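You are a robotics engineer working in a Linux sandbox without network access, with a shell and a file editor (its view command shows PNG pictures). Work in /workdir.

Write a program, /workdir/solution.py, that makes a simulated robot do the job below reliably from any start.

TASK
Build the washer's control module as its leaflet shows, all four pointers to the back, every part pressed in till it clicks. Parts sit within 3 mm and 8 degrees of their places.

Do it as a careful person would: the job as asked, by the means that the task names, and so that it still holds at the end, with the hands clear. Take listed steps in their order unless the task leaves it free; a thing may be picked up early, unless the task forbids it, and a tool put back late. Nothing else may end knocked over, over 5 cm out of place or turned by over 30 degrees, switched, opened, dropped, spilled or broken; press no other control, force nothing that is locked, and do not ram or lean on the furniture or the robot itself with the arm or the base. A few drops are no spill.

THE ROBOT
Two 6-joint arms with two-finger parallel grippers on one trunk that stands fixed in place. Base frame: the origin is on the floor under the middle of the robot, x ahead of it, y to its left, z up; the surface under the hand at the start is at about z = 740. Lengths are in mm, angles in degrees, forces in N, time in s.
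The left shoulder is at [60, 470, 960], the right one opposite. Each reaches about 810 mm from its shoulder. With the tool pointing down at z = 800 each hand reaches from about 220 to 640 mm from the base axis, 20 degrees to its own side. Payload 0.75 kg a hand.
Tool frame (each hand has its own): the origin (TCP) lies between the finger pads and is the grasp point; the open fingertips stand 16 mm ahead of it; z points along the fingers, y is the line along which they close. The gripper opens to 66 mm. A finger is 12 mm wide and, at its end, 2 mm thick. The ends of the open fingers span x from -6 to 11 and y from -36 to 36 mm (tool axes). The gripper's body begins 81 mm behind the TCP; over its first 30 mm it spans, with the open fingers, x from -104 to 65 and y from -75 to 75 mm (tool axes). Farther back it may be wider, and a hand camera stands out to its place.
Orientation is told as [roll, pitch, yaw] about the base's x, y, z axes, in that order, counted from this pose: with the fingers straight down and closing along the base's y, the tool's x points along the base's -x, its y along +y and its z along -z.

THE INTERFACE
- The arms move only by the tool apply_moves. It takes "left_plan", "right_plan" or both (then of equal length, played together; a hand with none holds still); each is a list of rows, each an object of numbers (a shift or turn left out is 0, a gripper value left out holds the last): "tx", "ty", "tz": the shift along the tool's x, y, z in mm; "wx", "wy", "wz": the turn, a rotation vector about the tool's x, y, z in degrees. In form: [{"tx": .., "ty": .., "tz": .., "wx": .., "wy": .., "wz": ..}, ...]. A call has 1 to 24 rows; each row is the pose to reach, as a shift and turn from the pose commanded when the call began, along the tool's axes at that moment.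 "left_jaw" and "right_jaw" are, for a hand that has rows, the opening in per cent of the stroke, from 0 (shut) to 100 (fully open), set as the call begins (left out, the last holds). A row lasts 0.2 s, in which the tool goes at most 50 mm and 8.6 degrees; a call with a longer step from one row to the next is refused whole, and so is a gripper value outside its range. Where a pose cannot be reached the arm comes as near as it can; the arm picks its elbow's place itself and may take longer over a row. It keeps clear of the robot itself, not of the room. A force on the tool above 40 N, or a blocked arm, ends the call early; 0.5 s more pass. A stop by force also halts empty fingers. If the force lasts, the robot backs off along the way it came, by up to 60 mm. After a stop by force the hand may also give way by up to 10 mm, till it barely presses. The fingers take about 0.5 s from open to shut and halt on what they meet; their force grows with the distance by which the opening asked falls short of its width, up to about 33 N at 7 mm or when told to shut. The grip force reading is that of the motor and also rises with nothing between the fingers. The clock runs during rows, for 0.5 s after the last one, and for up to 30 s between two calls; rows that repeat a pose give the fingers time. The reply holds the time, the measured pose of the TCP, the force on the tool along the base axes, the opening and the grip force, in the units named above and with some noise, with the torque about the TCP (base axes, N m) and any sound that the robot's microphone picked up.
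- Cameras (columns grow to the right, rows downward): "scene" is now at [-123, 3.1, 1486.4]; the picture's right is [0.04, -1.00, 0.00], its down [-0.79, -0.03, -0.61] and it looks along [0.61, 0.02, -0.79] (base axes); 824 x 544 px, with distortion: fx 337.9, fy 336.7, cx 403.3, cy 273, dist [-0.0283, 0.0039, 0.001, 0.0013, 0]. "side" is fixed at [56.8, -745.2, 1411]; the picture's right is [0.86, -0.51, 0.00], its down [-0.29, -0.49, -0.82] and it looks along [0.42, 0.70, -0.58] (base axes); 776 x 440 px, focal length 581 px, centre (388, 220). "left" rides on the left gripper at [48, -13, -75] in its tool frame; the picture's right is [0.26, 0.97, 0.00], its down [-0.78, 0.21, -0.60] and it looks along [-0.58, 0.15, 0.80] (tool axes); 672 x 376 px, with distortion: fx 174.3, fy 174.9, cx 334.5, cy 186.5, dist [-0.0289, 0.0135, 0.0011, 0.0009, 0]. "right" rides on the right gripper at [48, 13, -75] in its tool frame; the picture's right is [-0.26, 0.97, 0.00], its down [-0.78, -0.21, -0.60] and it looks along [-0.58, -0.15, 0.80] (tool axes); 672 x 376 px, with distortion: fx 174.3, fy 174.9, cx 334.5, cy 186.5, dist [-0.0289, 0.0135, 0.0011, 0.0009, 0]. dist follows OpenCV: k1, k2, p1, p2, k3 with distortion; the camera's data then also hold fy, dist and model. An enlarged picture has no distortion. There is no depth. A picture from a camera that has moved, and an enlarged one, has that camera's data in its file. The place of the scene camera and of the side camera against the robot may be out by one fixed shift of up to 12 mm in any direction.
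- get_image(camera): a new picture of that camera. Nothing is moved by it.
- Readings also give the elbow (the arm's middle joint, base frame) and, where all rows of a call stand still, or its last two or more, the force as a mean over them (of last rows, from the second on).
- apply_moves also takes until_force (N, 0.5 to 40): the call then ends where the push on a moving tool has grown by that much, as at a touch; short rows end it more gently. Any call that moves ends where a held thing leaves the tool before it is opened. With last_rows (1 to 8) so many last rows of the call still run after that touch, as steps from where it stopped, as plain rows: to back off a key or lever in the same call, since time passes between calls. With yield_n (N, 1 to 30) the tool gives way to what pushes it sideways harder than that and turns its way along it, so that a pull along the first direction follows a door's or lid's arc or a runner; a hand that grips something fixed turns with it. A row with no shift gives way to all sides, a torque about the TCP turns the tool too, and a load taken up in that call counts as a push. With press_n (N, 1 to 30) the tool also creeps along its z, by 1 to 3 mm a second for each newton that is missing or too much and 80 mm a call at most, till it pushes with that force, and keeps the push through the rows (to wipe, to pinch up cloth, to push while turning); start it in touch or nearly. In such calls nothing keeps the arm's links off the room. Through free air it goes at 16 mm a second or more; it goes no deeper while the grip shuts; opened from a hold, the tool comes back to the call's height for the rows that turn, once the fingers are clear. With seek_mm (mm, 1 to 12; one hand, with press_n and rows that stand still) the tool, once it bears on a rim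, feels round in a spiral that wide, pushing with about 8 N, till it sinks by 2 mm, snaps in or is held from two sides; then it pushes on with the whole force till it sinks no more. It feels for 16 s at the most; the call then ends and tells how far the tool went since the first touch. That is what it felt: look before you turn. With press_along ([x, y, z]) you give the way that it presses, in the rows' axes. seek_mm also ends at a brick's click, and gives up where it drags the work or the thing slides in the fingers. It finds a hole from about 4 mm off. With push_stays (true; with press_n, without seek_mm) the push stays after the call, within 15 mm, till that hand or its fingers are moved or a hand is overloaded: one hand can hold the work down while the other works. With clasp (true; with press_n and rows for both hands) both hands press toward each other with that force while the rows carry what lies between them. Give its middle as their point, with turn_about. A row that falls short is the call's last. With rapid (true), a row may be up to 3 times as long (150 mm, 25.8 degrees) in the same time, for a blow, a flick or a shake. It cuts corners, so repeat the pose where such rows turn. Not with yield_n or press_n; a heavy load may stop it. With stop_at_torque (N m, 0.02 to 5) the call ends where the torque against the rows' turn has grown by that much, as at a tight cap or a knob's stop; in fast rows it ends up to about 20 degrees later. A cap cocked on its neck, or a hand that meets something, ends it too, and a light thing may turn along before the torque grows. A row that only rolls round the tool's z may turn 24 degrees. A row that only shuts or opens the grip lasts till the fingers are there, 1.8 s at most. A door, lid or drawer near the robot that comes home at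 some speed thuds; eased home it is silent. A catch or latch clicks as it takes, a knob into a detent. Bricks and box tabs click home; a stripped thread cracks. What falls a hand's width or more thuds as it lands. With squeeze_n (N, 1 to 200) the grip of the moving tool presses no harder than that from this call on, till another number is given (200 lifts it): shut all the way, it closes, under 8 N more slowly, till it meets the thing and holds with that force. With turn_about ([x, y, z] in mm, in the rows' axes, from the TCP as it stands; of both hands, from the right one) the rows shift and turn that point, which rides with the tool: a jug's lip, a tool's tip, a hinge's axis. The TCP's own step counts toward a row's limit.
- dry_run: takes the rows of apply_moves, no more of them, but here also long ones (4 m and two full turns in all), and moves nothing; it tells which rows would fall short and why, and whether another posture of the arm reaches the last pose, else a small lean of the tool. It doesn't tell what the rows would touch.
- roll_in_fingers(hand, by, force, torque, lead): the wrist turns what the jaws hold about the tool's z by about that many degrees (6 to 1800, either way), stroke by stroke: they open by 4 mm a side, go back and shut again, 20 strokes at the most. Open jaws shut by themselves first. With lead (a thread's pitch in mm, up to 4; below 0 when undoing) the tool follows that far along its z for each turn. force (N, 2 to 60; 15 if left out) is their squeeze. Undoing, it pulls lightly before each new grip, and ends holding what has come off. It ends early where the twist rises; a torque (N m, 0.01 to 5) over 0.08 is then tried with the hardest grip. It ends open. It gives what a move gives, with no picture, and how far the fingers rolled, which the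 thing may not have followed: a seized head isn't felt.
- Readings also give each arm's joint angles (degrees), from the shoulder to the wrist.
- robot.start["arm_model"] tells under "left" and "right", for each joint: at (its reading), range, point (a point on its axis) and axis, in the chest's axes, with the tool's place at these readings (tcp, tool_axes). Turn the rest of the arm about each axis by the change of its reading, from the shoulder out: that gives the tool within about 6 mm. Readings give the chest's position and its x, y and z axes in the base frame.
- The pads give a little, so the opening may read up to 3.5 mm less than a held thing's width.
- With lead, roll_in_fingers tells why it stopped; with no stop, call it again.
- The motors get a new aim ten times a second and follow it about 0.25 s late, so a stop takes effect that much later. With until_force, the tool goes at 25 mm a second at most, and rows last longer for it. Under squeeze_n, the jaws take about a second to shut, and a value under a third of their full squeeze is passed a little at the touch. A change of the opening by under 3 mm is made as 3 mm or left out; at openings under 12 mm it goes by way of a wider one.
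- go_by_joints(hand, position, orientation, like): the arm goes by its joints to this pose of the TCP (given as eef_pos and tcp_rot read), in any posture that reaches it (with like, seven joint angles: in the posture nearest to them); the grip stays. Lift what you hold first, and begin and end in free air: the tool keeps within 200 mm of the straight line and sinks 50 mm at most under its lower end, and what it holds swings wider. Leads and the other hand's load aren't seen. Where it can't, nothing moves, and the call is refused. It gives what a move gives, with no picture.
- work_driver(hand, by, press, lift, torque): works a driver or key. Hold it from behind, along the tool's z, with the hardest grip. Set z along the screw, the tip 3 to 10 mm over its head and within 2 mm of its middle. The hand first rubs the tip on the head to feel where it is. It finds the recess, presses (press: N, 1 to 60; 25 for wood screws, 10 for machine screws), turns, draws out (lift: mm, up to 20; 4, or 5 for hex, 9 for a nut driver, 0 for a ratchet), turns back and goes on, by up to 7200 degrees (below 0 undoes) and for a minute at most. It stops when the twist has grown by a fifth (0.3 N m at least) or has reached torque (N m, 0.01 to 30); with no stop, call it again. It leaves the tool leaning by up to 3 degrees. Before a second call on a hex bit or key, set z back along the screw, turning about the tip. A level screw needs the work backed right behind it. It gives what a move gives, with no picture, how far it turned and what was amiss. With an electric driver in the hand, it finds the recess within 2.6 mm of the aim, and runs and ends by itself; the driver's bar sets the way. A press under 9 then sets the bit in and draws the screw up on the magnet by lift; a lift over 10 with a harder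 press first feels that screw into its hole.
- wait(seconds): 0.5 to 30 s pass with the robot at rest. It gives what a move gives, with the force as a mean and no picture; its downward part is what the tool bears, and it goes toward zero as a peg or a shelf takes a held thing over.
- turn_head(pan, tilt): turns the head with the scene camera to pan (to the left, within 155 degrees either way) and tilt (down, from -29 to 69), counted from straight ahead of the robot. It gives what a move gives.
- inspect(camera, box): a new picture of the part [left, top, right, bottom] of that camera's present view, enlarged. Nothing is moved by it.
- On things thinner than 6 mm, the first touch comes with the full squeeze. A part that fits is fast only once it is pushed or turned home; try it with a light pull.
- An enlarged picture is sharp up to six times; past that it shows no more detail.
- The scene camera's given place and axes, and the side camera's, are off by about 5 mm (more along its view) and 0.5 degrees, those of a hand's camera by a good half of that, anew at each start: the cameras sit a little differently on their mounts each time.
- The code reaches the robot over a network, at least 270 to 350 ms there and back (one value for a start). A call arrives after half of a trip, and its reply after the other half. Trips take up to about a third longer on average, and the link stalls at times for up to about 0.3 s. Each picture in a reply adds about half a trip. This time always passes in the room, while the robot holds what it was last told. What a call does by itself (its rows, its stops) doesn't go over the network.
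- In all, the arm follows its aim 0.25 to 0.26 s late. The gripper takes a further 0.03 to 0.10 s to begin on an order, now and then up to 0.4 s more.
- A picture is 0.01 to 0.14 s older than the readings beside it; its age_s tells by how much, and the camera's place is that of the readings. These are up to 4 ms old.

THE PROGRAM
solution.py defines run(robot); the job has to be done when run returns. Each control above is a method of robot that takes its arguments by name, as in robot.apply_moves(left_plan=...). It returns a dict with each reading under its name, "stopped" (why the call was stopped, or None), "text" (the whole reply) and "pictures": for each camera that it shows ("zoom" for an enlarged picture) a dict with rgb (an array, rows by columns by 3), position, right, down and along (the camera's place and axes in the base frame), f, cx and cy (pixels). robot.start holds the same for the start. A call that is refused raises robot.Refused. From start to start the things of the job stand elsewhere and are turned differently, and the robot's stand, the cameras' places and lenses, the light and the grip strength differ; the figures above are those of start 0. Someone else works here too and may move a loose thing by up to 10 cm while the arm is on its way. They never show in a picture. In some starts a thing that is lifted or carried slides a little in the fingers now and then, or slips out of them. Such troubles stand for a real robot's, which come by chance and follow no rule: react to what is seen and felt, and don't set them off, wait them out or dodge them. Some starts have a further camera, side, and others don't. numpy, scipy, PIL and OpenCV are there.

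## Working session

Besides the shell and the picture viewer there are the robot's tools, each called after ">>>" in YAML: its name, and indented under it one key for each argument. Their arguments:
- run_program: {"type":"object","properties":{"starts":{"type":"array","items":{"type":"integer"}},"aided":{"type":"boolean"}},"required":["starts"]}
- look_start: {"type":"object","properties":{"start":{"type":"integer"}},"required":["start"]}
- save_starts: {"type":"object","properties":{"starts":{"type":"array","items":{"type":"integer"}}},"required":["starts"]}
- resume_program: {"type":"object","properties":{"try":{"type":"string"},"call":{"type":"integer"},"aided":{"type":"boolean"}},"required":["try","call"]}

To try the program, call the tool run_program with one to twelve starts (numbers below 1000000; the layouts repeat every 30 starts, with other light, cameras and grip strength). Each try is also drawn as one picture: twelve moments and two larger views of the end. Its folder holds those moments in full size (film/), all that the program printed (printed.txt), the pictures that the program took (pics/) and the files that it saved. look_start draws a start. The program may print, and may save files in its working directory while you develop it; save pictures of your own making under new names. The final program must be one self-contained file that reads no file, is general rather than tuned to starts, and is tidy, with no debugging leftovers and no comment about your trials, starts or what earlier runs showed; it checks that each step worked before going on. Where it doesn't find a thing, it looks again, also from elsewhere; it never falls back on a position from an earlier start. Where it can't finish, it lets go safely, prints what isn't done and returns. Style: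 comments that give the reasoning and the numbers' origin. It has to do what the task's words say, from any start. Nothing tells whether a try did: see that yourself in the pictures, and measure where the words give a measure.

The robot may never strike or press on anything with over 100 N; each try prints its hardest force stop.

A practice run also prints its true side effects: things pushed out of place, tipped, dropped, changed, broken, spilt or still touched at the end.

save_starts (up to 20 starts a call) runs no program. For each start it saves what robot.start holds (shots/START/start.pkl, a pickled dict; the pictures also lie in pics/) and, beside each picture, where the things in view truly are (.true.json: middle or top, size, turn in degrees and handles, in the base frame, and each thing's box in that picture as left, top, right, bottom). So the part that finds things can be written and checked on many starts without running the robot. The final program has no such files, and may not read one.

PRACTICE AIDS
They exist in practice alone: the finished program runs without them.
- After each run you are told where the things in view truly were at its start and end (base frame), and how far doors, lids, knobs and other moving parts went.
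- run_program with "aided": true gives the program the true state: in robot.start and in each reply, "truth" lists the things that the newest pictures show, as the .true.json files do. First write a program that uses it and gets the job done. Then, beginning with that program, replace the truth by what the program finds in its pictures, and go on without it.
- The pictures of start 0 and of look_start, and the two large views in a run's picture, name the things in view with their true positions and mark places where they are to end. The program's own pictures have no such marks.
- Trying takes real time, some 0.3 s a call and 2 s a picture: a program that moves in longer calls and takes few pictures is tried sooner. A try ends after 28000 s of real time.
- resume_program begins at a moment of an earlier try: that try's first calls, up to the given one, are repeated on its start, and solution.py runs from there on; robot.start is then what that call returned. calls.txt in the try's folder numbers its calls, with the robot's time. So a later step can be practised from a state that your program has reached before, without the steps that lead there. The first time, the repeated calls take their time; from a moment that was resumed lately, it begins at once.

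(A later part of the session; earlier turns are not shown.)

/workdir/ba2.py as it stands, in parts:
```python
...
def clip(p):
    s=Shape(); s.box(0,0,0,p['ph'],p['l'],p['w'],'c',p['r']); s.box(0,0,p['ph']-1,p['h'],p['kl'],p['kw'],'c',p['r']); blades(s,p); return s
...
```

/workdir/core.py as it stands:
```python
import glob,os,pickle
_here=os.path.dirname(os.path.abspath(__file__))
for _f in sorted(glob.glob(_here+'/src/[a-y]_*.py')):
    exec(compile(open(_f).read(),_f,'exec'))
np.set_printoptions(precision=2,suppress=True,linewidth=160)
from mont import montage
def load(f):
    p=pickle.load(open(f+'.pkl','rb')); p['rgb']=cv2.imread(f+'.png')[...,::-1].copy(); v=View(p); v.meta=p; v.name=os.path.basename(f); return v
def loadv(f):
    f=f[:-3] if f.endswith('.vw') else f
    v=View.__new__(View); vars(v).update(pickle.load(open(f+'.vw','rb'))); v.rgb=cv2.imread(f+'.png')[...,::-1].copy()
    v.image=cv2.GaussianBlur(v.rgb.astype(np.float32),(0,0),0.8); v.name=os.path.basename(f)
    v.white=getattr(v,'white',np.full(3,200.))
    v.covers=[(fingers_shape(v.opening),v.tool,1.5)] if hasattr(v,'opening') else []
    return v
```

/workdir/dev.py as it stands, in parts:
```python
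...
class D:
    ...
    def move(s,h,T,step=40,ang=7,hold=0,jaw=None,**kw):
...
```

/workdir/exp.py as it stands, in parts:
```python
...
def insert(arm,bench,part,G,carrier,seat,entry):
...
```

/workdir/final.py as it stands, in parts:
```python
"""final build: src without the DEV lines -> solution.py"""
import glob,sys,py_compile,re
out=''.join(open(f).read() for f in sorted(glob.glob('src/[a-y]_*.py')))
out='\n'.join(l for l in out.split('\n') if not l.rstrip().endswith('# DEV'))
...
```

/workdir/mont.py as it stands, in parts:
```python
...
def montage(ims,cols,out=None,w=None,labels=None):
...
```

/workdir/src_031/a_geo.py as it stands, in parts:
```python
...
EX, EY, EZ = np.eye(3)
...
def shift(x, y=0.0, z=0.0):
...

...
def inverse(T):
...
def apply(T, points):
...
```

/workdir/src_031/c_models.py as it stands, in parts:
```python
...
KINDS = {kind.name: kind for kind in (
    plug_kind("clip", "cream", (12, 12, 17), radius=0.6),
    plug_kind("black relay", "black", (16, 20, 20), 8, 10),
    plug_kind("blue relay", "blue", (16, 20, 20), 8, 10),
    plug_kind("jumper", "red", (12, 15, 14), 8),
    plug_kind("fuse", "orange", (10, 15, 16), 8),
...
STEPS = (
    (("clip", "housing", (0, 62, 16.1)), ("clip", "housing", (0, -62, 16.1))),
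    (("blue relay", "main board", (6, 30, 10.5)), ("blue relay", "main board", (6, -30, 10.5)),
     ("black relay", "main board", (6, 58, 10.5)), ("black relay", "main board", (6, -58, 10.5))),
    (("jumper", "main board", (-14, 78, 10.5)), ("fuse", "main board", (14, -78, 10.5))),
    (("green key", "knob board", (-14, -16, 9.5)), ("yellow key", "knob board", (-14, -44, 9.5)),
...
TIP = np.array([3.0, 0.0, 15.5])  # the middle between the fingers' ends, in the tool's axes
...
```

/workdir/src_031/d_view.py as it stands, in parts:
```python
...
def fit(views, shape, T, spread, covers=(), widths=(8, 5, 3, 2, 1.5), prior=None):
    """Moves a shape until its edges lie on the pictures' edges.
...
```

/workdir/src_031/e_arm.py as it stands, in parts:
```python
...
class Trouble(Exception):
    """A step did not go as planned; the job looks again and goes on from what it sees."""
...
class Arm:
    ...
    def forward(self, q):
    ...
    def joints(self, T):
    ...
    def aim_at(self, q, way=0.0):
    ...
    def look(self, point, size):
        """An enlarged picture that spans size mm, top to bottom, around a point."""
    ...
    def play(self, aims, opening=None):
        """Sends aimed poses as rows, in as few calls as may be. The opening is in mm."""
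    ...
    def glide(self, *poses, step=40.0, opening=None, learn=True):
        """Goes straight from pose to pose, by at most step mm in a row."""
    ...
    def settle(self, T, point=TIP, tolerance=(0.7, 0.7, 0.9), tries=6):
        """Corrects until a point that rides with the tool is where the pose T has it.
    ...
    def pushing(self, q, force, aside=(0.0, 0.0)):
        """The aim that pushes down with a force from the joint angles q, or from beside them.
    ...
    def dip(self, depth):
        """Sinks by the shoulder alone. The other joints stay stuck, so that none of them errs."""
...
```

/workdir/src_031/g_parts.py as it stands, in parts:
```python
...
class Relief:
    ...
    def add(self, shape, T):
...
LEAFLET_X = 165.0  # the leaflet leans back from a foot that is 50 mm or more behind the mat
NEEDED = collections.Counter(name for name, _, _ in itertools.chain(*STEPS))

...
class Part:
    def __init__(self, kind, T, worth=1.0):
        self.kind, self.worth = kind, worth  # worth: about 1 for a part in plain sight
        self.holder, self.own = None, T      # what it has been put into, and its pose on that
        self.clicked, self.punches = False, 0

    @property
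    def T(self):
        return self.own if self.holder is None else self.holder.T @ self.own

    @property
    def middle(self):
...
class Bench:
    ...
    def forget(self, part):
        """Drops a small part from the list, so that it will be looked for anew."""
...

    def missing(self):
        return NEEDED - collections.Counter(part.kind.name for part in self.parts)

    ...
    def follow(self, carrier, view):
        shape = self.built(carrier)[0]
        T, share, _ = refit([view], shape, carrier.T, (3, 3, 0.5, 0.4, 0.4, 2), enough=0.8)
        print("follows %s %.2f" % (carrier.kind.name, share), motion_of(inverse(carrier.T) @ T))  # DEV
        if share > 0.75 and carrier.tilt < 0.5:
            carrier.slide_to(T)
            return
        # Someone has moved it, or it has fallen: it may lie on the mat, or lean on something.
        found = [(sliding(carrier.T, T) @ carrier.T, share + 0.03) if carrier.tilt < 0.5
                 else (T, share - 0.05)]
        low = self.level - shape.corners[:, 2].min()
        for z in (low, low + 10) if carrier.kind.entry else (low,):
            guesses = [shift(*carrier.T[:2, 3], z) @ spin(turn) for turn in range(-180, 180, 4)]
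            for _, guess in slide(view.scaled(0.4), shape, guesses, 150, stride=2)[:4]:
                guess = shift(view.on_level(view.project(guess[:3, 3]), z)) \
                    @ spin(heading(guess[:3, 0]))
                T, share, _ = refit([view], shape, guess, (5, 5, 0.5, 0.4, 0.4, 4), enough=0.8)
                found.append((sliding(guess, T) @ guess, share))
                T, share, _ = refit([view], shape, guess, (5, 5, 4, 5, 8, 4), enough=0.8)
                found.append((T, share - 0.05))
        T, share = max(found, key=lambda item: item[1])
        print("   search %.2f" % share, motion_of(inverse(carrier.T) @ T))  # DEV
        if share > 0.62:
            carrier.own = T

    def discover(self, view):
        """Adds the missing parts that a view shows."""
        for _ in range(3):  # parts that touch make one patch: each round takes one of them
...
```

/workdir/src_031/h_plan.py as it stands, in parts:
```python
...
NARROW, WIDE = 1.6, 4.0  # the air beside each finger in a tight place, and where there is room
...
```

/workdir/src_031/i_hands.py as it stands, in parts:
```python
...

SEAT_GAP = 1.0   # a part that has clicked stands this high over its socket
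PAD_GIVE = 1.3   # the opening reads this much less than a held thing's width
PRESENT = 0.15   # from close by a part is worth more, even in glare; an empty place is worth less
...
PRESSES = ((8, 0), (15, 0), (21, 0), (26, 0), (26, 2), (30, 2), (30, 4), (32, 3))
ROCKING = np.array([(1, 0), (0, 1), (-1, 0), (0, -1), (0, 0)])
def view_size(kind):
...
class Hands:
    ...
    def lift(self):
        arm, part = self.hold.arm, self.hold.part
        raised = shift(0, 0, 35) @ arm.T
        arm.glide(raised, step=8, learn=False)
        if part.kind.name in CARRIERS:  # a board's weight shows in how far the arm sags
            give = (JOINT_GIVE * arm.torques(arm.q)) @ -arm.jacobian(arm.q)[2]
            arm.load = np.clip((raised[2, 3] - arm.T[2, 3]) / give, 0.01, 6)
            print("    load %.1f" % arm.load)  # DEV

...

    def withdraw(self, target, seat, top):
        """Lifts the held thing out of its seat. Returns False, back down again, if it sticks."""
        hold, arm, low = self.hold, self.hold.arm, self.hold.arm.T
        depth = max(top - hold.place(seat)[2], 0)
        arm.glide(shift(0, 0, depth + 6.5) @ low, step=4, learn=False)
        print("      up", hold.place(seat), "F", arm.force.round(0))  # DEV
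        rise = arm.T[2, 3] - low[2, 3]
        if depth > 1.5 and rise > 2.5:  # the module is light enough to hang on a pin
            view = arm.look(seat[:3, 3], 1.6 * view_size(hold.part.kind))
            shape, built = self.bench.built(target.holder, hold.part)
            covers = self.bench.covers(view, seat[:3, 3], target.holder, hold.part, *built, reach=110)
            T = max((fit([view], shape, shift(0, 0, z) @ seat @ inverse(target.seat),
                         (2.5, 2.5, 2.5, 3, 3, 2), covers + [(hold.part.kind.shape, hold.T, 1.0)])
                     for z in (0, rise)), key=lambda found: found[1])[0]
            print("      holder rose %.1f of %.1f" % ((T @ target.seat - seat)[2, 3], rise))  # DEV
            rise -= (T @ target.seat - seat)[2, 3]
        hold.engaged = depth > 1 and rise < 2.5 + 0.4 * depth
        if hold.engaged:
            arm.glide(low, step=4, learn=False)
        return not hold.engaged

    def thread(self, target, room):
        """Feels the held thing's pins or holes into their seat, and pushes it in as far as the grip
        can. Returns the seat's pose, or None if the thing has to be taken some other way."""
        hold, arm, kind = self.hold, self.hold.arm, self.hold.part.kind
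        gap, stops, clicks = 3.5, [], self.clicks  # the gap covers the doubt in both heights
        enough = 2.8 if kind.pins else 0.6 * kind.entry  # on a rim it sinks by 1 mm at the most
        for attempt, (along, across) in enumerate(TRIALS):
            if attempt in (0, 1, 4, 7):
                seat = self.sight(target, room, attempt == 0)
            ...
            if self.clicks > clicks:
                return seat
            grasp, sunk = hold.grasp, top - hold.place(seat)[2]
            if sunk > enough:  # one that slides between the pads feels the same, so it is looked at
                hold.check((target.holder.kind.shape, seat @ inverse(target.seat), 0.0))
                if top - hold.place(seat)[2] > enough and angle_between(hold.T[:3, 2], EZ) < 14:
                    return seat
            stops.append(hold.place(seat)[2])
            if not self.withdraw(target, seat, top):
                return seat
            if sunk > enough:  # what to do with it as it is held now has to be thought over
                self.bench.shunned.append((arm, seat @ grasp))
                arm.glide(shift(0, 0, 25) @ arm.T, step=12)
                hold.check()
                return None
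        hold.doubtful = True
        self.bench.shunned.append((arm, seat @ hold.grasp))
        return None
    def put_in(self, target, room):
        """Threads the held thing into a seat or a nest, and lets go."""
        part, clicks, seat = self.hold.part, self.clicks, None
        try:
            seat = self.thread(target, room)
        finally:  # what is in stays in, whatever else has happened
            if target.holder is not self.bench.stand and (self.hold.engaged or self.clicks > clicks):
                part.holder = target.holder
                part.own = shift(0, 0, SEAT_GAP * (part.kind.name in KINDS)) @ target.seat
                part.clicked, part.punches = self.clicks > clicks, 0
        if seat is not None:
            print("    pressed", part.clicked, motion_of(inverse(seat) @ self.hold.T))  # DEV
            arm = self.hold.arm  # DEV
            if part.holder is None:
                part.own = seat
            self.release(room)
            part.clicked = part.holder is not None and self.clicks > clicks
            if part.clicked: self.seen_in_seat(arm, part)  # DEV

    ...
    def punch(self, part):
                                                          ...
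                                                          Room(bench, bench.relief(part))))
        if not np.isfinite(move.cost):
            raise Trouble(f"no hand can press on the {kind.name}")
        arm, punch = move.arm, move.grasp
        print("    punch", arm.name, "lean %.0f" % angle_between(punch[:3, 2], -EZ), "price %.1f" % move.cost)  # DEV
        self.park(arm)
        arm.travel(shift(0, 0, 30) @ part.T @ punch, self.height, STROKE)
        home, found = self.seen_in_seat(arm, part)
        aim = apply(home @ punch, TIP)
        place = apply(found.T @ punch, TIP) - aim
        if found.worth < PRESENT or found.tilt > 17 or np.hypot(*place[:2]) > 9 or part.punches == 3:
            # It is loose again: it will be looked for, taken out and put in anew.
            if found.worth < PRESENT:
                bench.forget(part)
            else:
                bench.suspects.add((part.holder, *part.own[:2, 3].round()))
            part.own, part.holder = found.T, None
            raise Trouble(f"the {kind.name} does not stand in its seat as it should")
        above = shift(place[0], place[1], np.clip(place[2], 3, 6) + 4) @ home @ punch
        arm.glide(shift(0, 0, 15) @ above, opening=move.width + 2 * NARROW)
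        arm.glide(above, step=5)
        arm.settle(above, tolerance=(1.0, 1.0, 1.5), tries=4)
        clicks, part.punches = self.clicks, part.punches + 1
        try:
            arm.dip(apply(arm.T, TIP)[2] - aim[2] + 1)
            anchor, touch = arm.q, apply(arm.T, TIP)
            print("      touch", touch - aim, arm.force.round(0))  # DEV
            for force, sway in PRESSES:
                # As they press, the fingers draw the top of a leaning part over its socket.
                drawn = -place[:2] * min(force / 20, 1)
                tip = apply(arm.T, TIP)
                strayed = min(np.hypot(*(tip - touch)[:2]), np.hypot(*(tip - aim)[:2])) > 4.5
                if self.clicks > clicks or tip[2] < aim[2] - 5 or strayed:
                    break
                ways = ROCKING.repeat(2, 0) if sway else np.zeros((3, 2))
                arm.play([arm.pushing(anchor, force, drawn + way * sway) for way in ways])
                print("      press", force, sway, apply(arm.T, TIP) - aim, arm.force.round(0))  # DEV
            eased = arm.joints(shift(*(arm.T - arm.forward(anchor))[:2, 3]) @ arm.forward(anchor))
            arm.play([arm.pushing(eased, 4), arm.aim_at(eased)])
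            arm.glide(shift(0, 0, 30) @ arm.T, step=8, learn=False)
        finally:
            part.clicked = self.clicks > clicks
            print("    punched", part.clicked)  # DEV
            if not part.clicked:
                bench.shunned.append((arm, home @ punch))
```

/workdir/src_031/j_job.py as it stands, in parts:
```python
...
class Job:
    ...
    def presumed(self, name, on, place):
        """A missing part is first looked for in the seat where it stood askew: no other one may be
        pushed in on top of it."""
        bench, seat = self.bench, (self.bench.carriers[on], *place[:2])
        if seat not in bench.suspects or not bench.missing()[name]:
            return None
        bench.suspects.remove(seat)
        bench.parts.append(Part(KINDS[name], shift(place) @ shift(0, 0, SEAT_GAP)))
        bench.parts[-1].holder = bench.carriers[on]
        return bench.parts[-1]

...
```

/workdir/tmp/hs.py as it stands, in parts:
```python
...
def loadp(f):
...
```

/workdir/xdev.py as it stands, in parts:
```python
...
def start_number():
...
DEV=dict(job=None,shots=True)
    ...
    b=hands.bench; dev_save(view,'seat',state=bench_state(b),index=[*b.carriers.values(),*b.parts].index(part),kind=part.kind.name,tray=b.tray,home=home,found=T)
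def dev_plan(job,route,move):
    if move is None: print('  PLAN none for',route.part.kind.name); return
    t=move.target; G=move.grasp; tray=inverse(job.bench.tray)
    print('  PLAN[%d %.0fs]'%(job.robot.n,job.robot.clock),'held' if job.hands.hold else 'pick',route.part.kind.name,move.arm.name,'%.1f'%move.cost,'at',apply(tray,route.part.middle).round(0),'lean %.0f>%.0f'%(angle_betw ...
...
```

```bash
cd /workdir && sed -n 470,556p runs/031_start33/log.txt | grep -v "follow \|settle" | cut -c1-170; ls runs/031_start33 | grep "^s04[0-8]"
```

```text
  PLAN[409 946s] held black relay left 2.0 at [110. 245.   4.] lean 31>29 close Y tip [ 3.7  0.1 12.4] -> main board [-21.  20.  26.]
    hold 0.84 [-0.4 -0.4 -1.2 -0.   0.2  0.1] w 35 lead 7 open 18.4 TRUTH err [-0.8 -0.6  2.7] tilt 1/5 
    locate main board 0.91 [ 0.1  -0.29  0.16  0.19 -0.28  0.04]
      shot 413
    try (0, 0) [-1.02  0.26 11.34] top 8.0
      dip [-0.55  0.69  9.01] F [-5.  4.  6.]
      push 4 0 [-0.72  0.71  8.76] F [-3.  1.  9.]
      push 7 1.5 [-0.47  0.51  8.37] F [ 0. -2.  8.]
      up [ 0.9  -0.41 10.49] F [ 1. -1. -5.]
    hold 0.82 [-0.4 -0.1 -0.9 -0.1  0.3 -0.1] w 36 lead 4 open 18.4 TRUTH err [-1.  -0.7  3. ] tilt 0/3 
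    locate main board 0.91 [-0.43  6.67  0.67 -0.09 -0.35  2.31]
      shot 426
    try (0, 0) [-0.84  0.84 12.12] top 8.8
      dip [-0.3   0.35  9.59] F [-3.  2.  5.]
      push 4 0 [-0.4   0.32  9.29] F [-1.  0.  6.]
      push 7 1.5 [-0.14  0.4   8.37] F [-3.  1. 11.]
      push 11 2 [ 0.   -0.08  7.13] F [-2.  2. 14.]
      push 15 0 [-0.15 -0.06  7.04] F [-2.  0. 16.]
      push 18 0 [-0.07  0.03  6.55] F [-0.  0. 16.]
      push 18 2 [ 1.32 -0.64  4.56] F [ 0. -1. 17.]
    hold 0.94 [ 0.8 -0.1  1.3  0.1 -2.   0.1] w 55 lead -15 open 18.4 TRUTH err [-2.7 -0.7  4.9] tilt 2/2 
      up [ 4.5  -1.69  9.83] F [ 4. -3. -5.]
      holder rose 2.7 of 2.9
    pressed False [ 4.81 -2.39  6.98 -1.18 -2.76 -0.63]
    punch left lean 0 price 0.0
    locate main board 0.91 [-1.49  2.47  0.57  0.15 -0.28  0.64]
      shot 449
    in seat 0.13 [-0.38  0.24  2.78 -0.56  1.82 -1.44] TRUTH err [-0.4  0.1  1.7] tilt 2/2
      shot 449
TROUBLE the black relay does not stand in its seat as it should
follows tray 0.97 [-0.04 -0.08 -0.01 -0.01  0.02 -0.  ]
follows housing 0.93 [ 0.02  0.23  0.18 -0.01 -0.12  0.05]
SURVEY 460 missing {}
   doubtful black relay 0.52 [-24.  30.  36.] TRUTH err [1.7 5.1 1.3] tilt 91/2
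  PLAN[460 1032s] pick black relay left 9.1 at [-24.  30.  36.] lean 1>0 close X tip [ 0.  0. 10.] -> mat [ -5. 235.  10.]
    find 0.41 [-2.87  0.12 -0.65 -1.47 -2.24  2.74] TRUTH err [-1.4  5.5  1.5] tilt 89/2
      shot 462
    find 0.60 [-0.01  0.34  0.7  -2.42  0.29 -0.4 ] TRUTH err [-1.4  4.8  2.1] tilt 87/2
      shot 466
    at [ 0.27  0.09 -0.22] opening 24.0 of 16.0
    hold 0.67 [-0.1  0.5  0.2  0.5 -0.   0.2] w 19 lead 13 open 14.8 TRUTH err [-0.3  3.6  2.3] tilt 88/3 
      shot 471
  PLAN[471 1062s] held black relay left 8.8 at [-27.  30.  38.] lean 4>1 close X tip [ 0.1 -0.6  9.7] -> mat [-12. 218.  10.]
TROUBLE the left arm was stopped: stopped in row 15 (left hand): the held thing left the tool; the commanded pose is now the measured one
follows tray 0.90 [-0.01 -0.06 -0.04  0.    0.01  0.  ]
follows housing 0.21 [-0.28  1.13 -0.02 -0.09 -0.05 -1.23]
   search 0.36 [ 15.74 147.84   0.     0.     0.   106.  ]
forgets knob 0.050078278595253586 1.0
forgets blue key -0.6325651885804522 0.9772727272727273
SURVEY 485 missing {}
   doubtful knob 1.04 [-156.  270.    9.] TRUTH err [-6.6  7.5  0.4] tilt 0/0 yaw -90/32
   doubtful black relay 0.71 [-59. 153.  27.] TRUTH err [-43.3   0.6 -23.2] tilt 48/15
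   doubtful knob 0.65 [-90. 181.  10.] TRUTH err [ 58.6 -82.    0.6] tilt 0/0 yaw -134/32
PLACE[485 1083s cpu 265 real 1850] black relay (6.0, 58.0, 10.5)
s0400_find.jpg
s0404_find.jpg
s0413_locate.jpg
s0426_locate.jpg
s0449_locate.jpg
s0449_seat.jpg
s0460_survey.jpg
s0462_find.jpg
s0466_find.jpg
s0471_hold.jpg
s0485_survey.jpg
s0487_find.jpg
```

```bash
cd /workdir && python - <<'EOF'
import sys; sys.path.insert(0,'/workdir/tmp')
from hs import *
d='runs/031_start33/'
ims=[cv2.imread(d+f) for f in ('s0426_locate.jpg','s0449_seat.jpg','s0466_find.jpg','s0471_hold.jpg')]
ims.insert(1,loadp(d+'v0449_seat.pkl').rgb[...,::-1].copy())
ims.insert(3,loadp(d+'v0466_find.pkl').rgb[...,::-1].copy())
montage(ims,2,'tmp/o.png',640)
EOF
```

```text
(no output)
```

View /workdir/tmp/o.png

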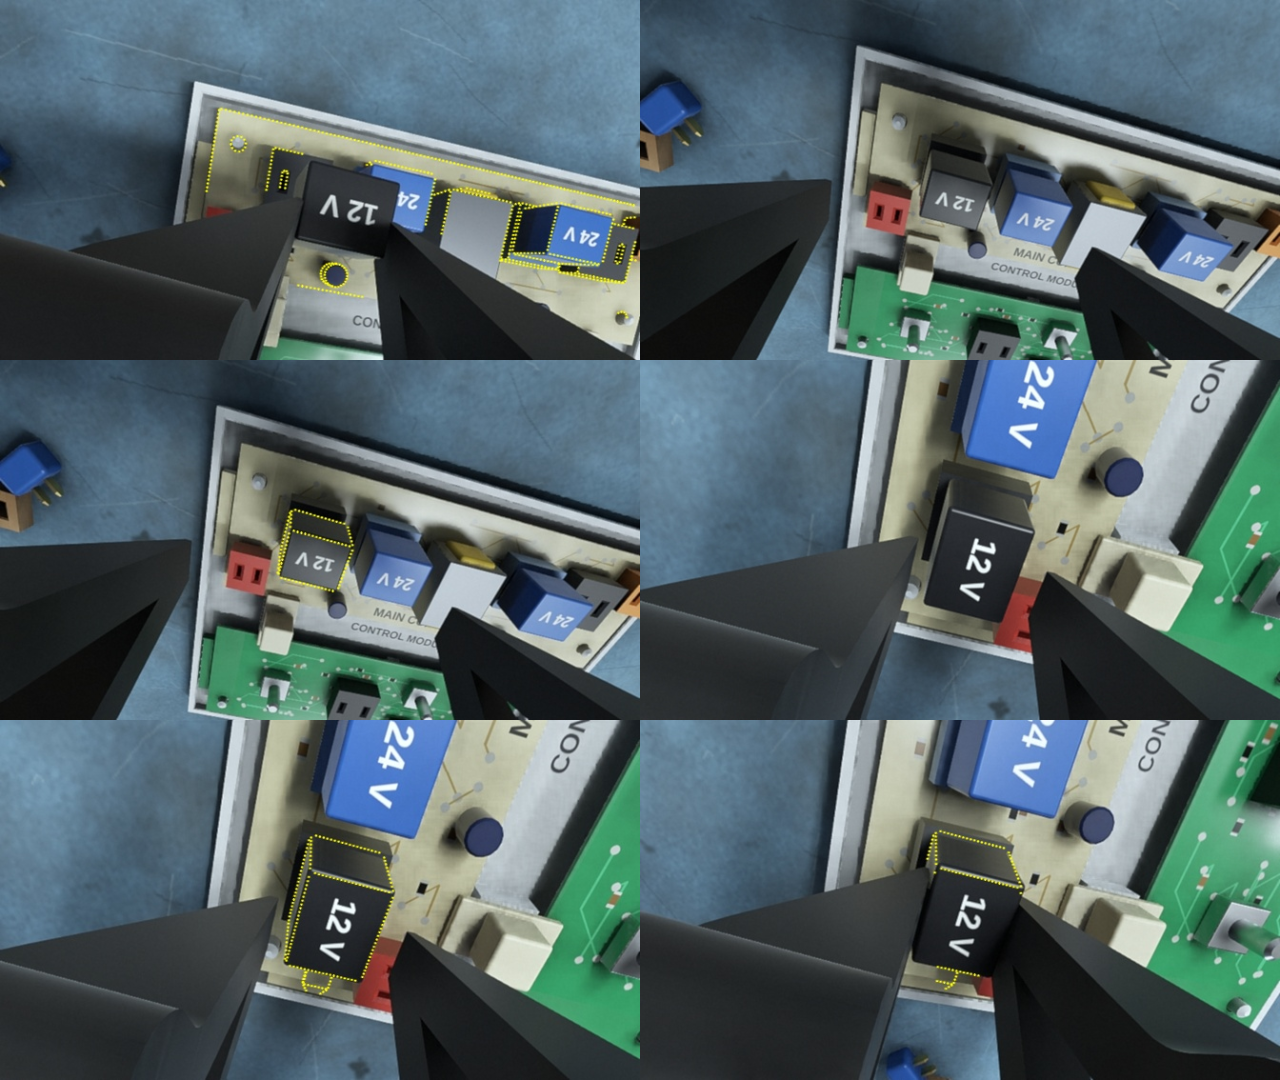

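```bash
cd /workdir && cat > tmp/lift.py <<'EOF'
import glob,re,sys,numpy as np
out=[]
for f in sorted(glob.glob('runs/03[01]_start*/log.txt')):
    L=open(f).read().split('\n'); kind=None
    for i,l in enumerate(L):
        m=re.match(r'  PLAN\[(\d+).*pick (.*) (left|right) ',l)
        if m: kind,n=m.group(2),m.group(1)
        if 'DRAG' in l: kind='drag'
        if l.startswith('    at [') and L[i+1].strip().startswith('follow') and kind and 'board' not in kind and kind!='drag':
            out.append((float(L[i+1].split('[')[1].split(']')[0].split()[2]),f[5:-8],n,kind))
out.sort(); z=np.array([o[0] for o in out]); print(len(z),np.percentile(z,[1,10,50,90,99])); print(*out[-12:],sep='\n')
# withdraws
for f in sorted(glob.glob('runs/031_start*/log.txt')):
    L=open(f).read().split('\n')
    for i,l in enumerate(L):
        if l.startswith('      up '): print(f[5:-8],L[i-1].split('[')[1].split(']')[0].split()[2],end='; ')
EOF
python tmp/lift.py | cut -c1-1500
```

```text
513 [-1.4964 -0.548   1.15    3.678   7.302 ]
(6.02, '030_start15', '502', 'black relay')
(6.3, '031_start31', '191', 'clip')
(6.45, '030_start16', '83', 'knob')
(6.45, '031_start43', '1122', 'dial')
(6.61, '031_start33', '460', 'black relay')
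(6.95, '030_start4', '652', 'fuse')
(7.35, '031_start38', '639', 'green key')
(7.73, '031_start36', '247', 'clip')
(8.74, '030_start17', '914', 'dial')
(9.26, '031_start30', '612', 'fuse')
(9.47, '031_start33', '998', 'black relay')
(9.91, '030_start8', '1024', 'black relay')
031_start30 4.42; 031_start31 2.16; 031_start31 1.17; 031_start33 4.87; 031_start33 6.03; 031_start33 4.18; 031_start35 0.81; 031_start35 -1.39; 031_start35 3.1; 031_start35 1.19; 031_start37 1.96; 031_start38 -1.94; 031_start38 8.04; 031_start40 3.02; 031_start40 0.86; 031_start41 1.32; 031_start41 -0.49; 031_start43 2.22; 031_start43 6.27; 
```

```bash
cd /workdir && grep -h "in seat" runs/031_start*/log.txt | wc -l; for s in 30 31 33 35 36 37 38 40 41 43; do echo -n "$s: "; grep -c "    try" runs/031_start$s/log.txt | tr '\n' ' '; echo -n "punches "; grep -c "punched True" runs/031_start$s/log.txt | tr '\n' ' ';  grep -c "punched False" runs/031_start$s/log.txt | tr '\n' ' '; echo -n "slid "; grep -c SLID runs/031_start$s/log.txt | tr '\n' ' '; echo -n "plans "; grep -c "PLAN.*pick" runs/031_start$s/log.txt; done; grep -A1 "    punch " -A4 runs/031_start*/log.txt | grep "in seat" | cut -c10-150 | sed 's/log.txt-//' | sort -k4 -n | head -12
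```

```text
169
30: 21 punches 2 0 slid 0 plans 26
31: 23 punches 6 0 slid 2 plans 39
33: 10 punches 0 0 slid 7 plans 39
35: 24 punches 5 0 slid 0 plans 30
36: 19 punches 2 0 slid 1 plans 27
37: 21 punches 3 0 slid 2 plans 36
38: 20 punches 5 0 slid 2 plans 28
40: 22 punches 3 0 slid 0 plans 30
41: 21 punches 3 0 slid 3 plans 29
43: 21 punches 5 0 slid 0 plans 31
start33/    in seat 0.13 [-0.38  0.24  2.78 -0.56  1.82 -1.44] TRUTH err [-0.4  0.1  1.7] tilt 2/2
start38/    in seat 0.26 [ 1.06  0.19  3.1   0.41 16.47  0.41] TRUTH err [ 0.8 -0.2  0.4] tilt 17/15
start36/    in seat 0.28 [ 0.6   0.06  1.35 -0.31  4.36 -0.08] TRUTH err [ 0.  -0.8  0.3] tilt 5/6
start38/    in seat 0.39 [ 0.47  0.3   2.35 -2.06  6.06  0.14] TRUTH err [-0.4  0.2  1.5] tilt 6/8
start30/    in seat 0.42 [ 0.65 -0.28  0.33  0.03  3.39  1.24] TRUTH err [ 0.2 -0.  -1.9] tilt 3/2
start31/    in seat 0.42 [ 0.61 -0.46  0.07  2.37  3.13 -0.13] TRUTH err [ 1.4 -0.2 -2.5] tilt 4/3
start35/    in seat 0.42 [ 0.82  0.4   0.95 -1.57  4.47 -1.39] TRUTH err [ 0.3 -1.1 -1.9] tilt 5/6
start40/    in seat 0.42 [0.26 0.06 1.73 1.47 0.6  1.59] TRUTH err [ 0.7 -0.1 -1.2] tilt 2/1
start40/    in seat 0.46 [ 0.82 -0.2   0.81 -0.53  0.69  1.8 ] TRUTH err [-0.5  0.1 -2. ] tilt 1/1
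start43/    in seat 0.46 [-0.09 -0.31  1.72  0.11 -0.3  -0.07] 
start31/    in seat 0.48 [ 0.78  0.2   3.58  0.15  8.75 -0.15] TRUTH err [ 1.  -0.4  1.1] tilt 9/10
start31/    in seat 0.48 [-2.87 -0.17  1.38 -0.06  0.44  0.06] 
```

```bash
cd /workdir && grep -h "follows housing" runs/03[01]_start*/log.txt | awk '{print $3}' | sort | uniq -c | tr '\n' ' ' ; python - <<'EOF'
def sub(f,a,b):
    s=open(f).read(); assert s.count(a)==1,(f,a[:50],s.count(a)); open(f,'w').write(s.replace(a,b))
g='src/g_parts.py'; h='src/i_hands.py'; j='src/j_job.py'
sub(g,'''        self.clicked, self.punches = False, 0
''','''        self.clicked, self.punches = False, 0
        self.sticks = False                  # whether it has been found to lift the module along

    def put_into(self, holder, seat):
        self.holder, self.own = holder, shift(0, 0, SEAT_GAP * (self.kind.name in KINDS)) @ seat
        self.punches = 0
''')
sub(g,'''NEEDED = collections''','''SEAT_GAP = 1.0     # a part that has clicked stands this high over its socket
NEEDED = collections''')
sub(h,'''SEAT_GAP = 1.0   # a part that has clicked stands this high over its socket
''','')
sub(g,'''    def missing(self):''','''    def socket_under(self, part):
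        """The carrier and the seat of a socket that a loose part may stand in, or None."""
        for name, on, place in itertools.chain(*STEPS):
            off = apply(inverse(self.carriers[on].T), part.middle) - place
            if name == part.kind.name and np.hypot(*off[:2]) < 12 and off[2] > 0:
                return self.carriers[on], shift(place)
        return None

    def missing(self):''')
sub(h,'''        arm, part = self.hold.arm, self.hold.part
        raised = shift(0, 0, 35) @ arm.T
''','''        arm, part = self.hold.arm, self.hold.part
        raised, socket = shift(0, 0, 35) @ arm.T, self.bench.socket_under(part)
        if socket and not self.withdraw(*socket, socket[0].T @ socket[1], part.kind.entry + 4):
            part.put_into(*socket)
            raise Trouble(f"the {part.kind.name} sticks in its socket")
''')
s=open(h).read(); a=s.index('    def withdraw('); b=s.index('    def thread(')
s=s[:a]+'''    def withdraw(self, holder, place, seat, depth):
        """Lifts the held thing out of a seat, which has that place on its holder. Returns False,
        back down again, if it sticks: the module is light enough to hang on one pin."""
        hold, arm, low = self.hold, self.hold.arm, self.hold.arm.T
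        hold.engaged = True
        arm.glide(shift(0, 0, depth + 6.5) @ low, step=4, learn=False)
        print("      up", hold.place(seat), "F", arm.force.round(0))  # DEV
        rise = arm.T[2, 3] - low[2, 3]
        if depth > 1.5 and rise > 2.5:
            view = arm.look(seat[:3, 3], 1.6 * view_size(hold.part.kind))
            shape, built = self.bench.built(holder, hold.part)
            covers = self.bench.covers(view, seat[:3, 3], holder, hold.part, *built, reach=110)
            T = max((fit([view], shape, shift(0, 0, z) @ seat @ inverse(place),
                         (2.5, 2.5, 2.5, 3, 3, 2), covers + [(hold.part.kind.shape, hold.T, 1.0)])
                     for z in (0, rise / 2, rise)), key=lambda found: found[1])[0]
            print("      holder rose %.1f of %.1f" % ((T @ place - seat)[2, 3], rise))  # DEV
            rise -= (T @ place - seat)[2, 3]
        hold.engaged = hold.part.sticks = depth > 1 and rise < 2.5 + 0.4 * depth
        if hold.engaged:
            arm.glide(low, step=4, learn=False)
        return not hold.engaged

'''+s[b:]
open(h,'w').write(s)
sub(h,'''            if not self.withdraw(target, seat, top):
''','''            if not self.withdraw(target.holder, target.seat, seat, max(top - stops[-1], 0)):
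''')
sub(h,'''                part.holder = target.holder
                part.own = shift(0, 0, SEAT_GAP * (part.kind.name in KINDS)) @ target.seat
                part.clicked, part.punches = self.clicks > clicks, 0
''','''                part.put_into(target.holder, target.seat)
                part.clicked = self.clicks > clicks
''')
s=open(h).read(); a=s.index('        aim = apply(home @ punch, TIP)')
s=s[:a]+'''        aim = apply(home @ punch, TIP)
        place = apply(found.T @ punch, TIP) - aim
        askew = found.tilt > 20 or np.hypot(*place[:2]) > 9
        # A black part on its black socket is easily misjudged: in doubt, the fingers feel for it.
        if part.punches == 4 or askew and found.worth > 0.3 and not part.sticks:
            bench.suspects.add((part.holder, *part.own[:2, 3].round()))
            part.own, part.holder = found.T, None  # it will be taken out and put in anew
            raise Trouble(f"the {kind.name} does not stand in its seat as it should")
        place = EZ * 10 if askew else np.r_[place[:2], np.clip(place[2], 3, 6)]
        above = shift(place + EZ * 4) @ home @ punch
        arm.glide(shift(0, 0, 15) @ above, opening=move.width + 2 * NARROW)
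        arm.glide(above, step=5)
        arm.settle(above, tolerance=(1.0, 1.0, 1.5), tries=4)
        clicks, part.punches = self.clicks, part.punches + 1
        try:
            felt = self.press(arm, aim, -place[:2])
        finally:
            part.clicked = self.clicks > clicks
            print("    punched", part.clicked)  # DEV
            if not part.clicked:
                bench.shunned.append((arm, home @ punch))
        if not (felt or part.clicked):
            part.own, part.holder = found.T, None
            bench.forget(part)
            raise Trouble(f"the {kind.name} is no longer in its seat")

    def press(self, arm, aim, draw):
        """Presses the fingertips down toward a point until it clicks, and draws them aside as they
        do, which rights a leaning part. Returns whether anything was there."""
        clicks, felt = self.clicks, False
        arm.dip(apply(arm.T, TIP)[2] - aim[2] + 1)
        anchor, touch = arm.q, apply(arm.T, TIP)
        print("      touch", touch - aim, arm.force.round(0))  # DEV
        for force, sway in PRESSES:
            ways = ROCKING.repeat(2, 0) if sway else np.zeros((3, 2))
            arm.play([arm.pushing(anchor, force, draw * min(force / 20, 1) + way * sway)
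                      for way in ways])
            tip = apply(arm.T, TIP)
            print("      press", force, sway, tip - aim, arm.force.round(0))  # DEV
            # Fingers that go 5 mm too deep, or nearly as far aside, are no longer on its top.
            borne = tip[2] > aim[2] - 5
            felt |= borne
            if self.clicks > clicks or not borne \\
                    or min(np.hypot(*(tip - touch)[:2]), np.hypot(*(tip - aim)[:2])) > 4.5:
                break
        eased = arm.joints(shift(*(arm.T - arm.forward(anchor))[:2, 3]) @ arm.forward(anchor))
        arm.play([arm.pushing(eased, 4), arm.aim_at(eased)])
        arm.glide(shift(0, 0, 30) @ arm.T, step=8, learn=False)
        return felt
'''
open(h,'w').write(s)
sub(j,'''        bench.parts.append(Part(KINDS[name], shift(place) @ shift(0, 0, SEAT_GAP)))
        bench.parts[-1].holder = bench.carriers[on]
''','''        bench.parts.append(Part(KINDS[name], None))
        bench.parts[-1].put_into(bench.carriers[on], shift(place))
''')
sub(g,'''        if share > 0.62:
            carrier.own = T
''','''        if share > 0.62:
            carrier.own = T
        elif share < 0.5 and carrier.kind.name == "housing":  # the hands must not go near it blind
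            raise Trouble("the housing is not to be seen")
''')
EOF
grep -n "class Trouble" src/*.py; grep -n "def shift" -A4 src/a_geo.py; ./mk.sh
```

```text
      2 0.17      23 0.18      12 0.21      10 0.22       8 0.23       3 0.24       1 0.44       1 0.77       3 0.78       4 0.79       1 0.80       3 0.81       2 0.83       1 0.85       1 0.86       1 0.87       3 0.89       3 0.90      37 0.91      58 0.92      52 0.93      35 0.94      28 0.95       4 0.96       2 0.97 src/e_arm.py:5:class Trouble(Exception):
43:def shift(x, y=0.0, z=0.0):
44-    return pose(None, x if np.ndim(x) else (x, y, z))
45-
46-
47-def spin(angle):
```

```bash
cd /workdir && python - <<'EOF'
def sub(f,a,b):
    s=open(f).read(); assert s.count(a)==1,(f,a[:50],s.count(a)); open(f,'w').write(s.replace(a,b))
sub('src/i_hands.py','''        # A black part on its black socket is easily misjudged''','''        if dev_askew(part): askew, found.worth = True, 1.0  # DEV
        # A black part on its black socket is easily misjudged''')
sub('xdev.py','''def dev_plan(''','''def dev_askew(part):
    """stress test: the first time a part needs a punch it is treated as standing askew"""
    if start_number() not in (62,64) or getattr(part,'tested',False) or part.kind.name not in KINDS: return False
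    part.tested=True; print('    FORCED askew'); return not part.sticks
def dev_plan(''')
EOF
./mk.sh && python final.py tmp/final.py && rm -rf src_032 && cp -r src src_032
```

```text
2944 lines; long: [671, 1173, 1400, 1470, 1791]
```

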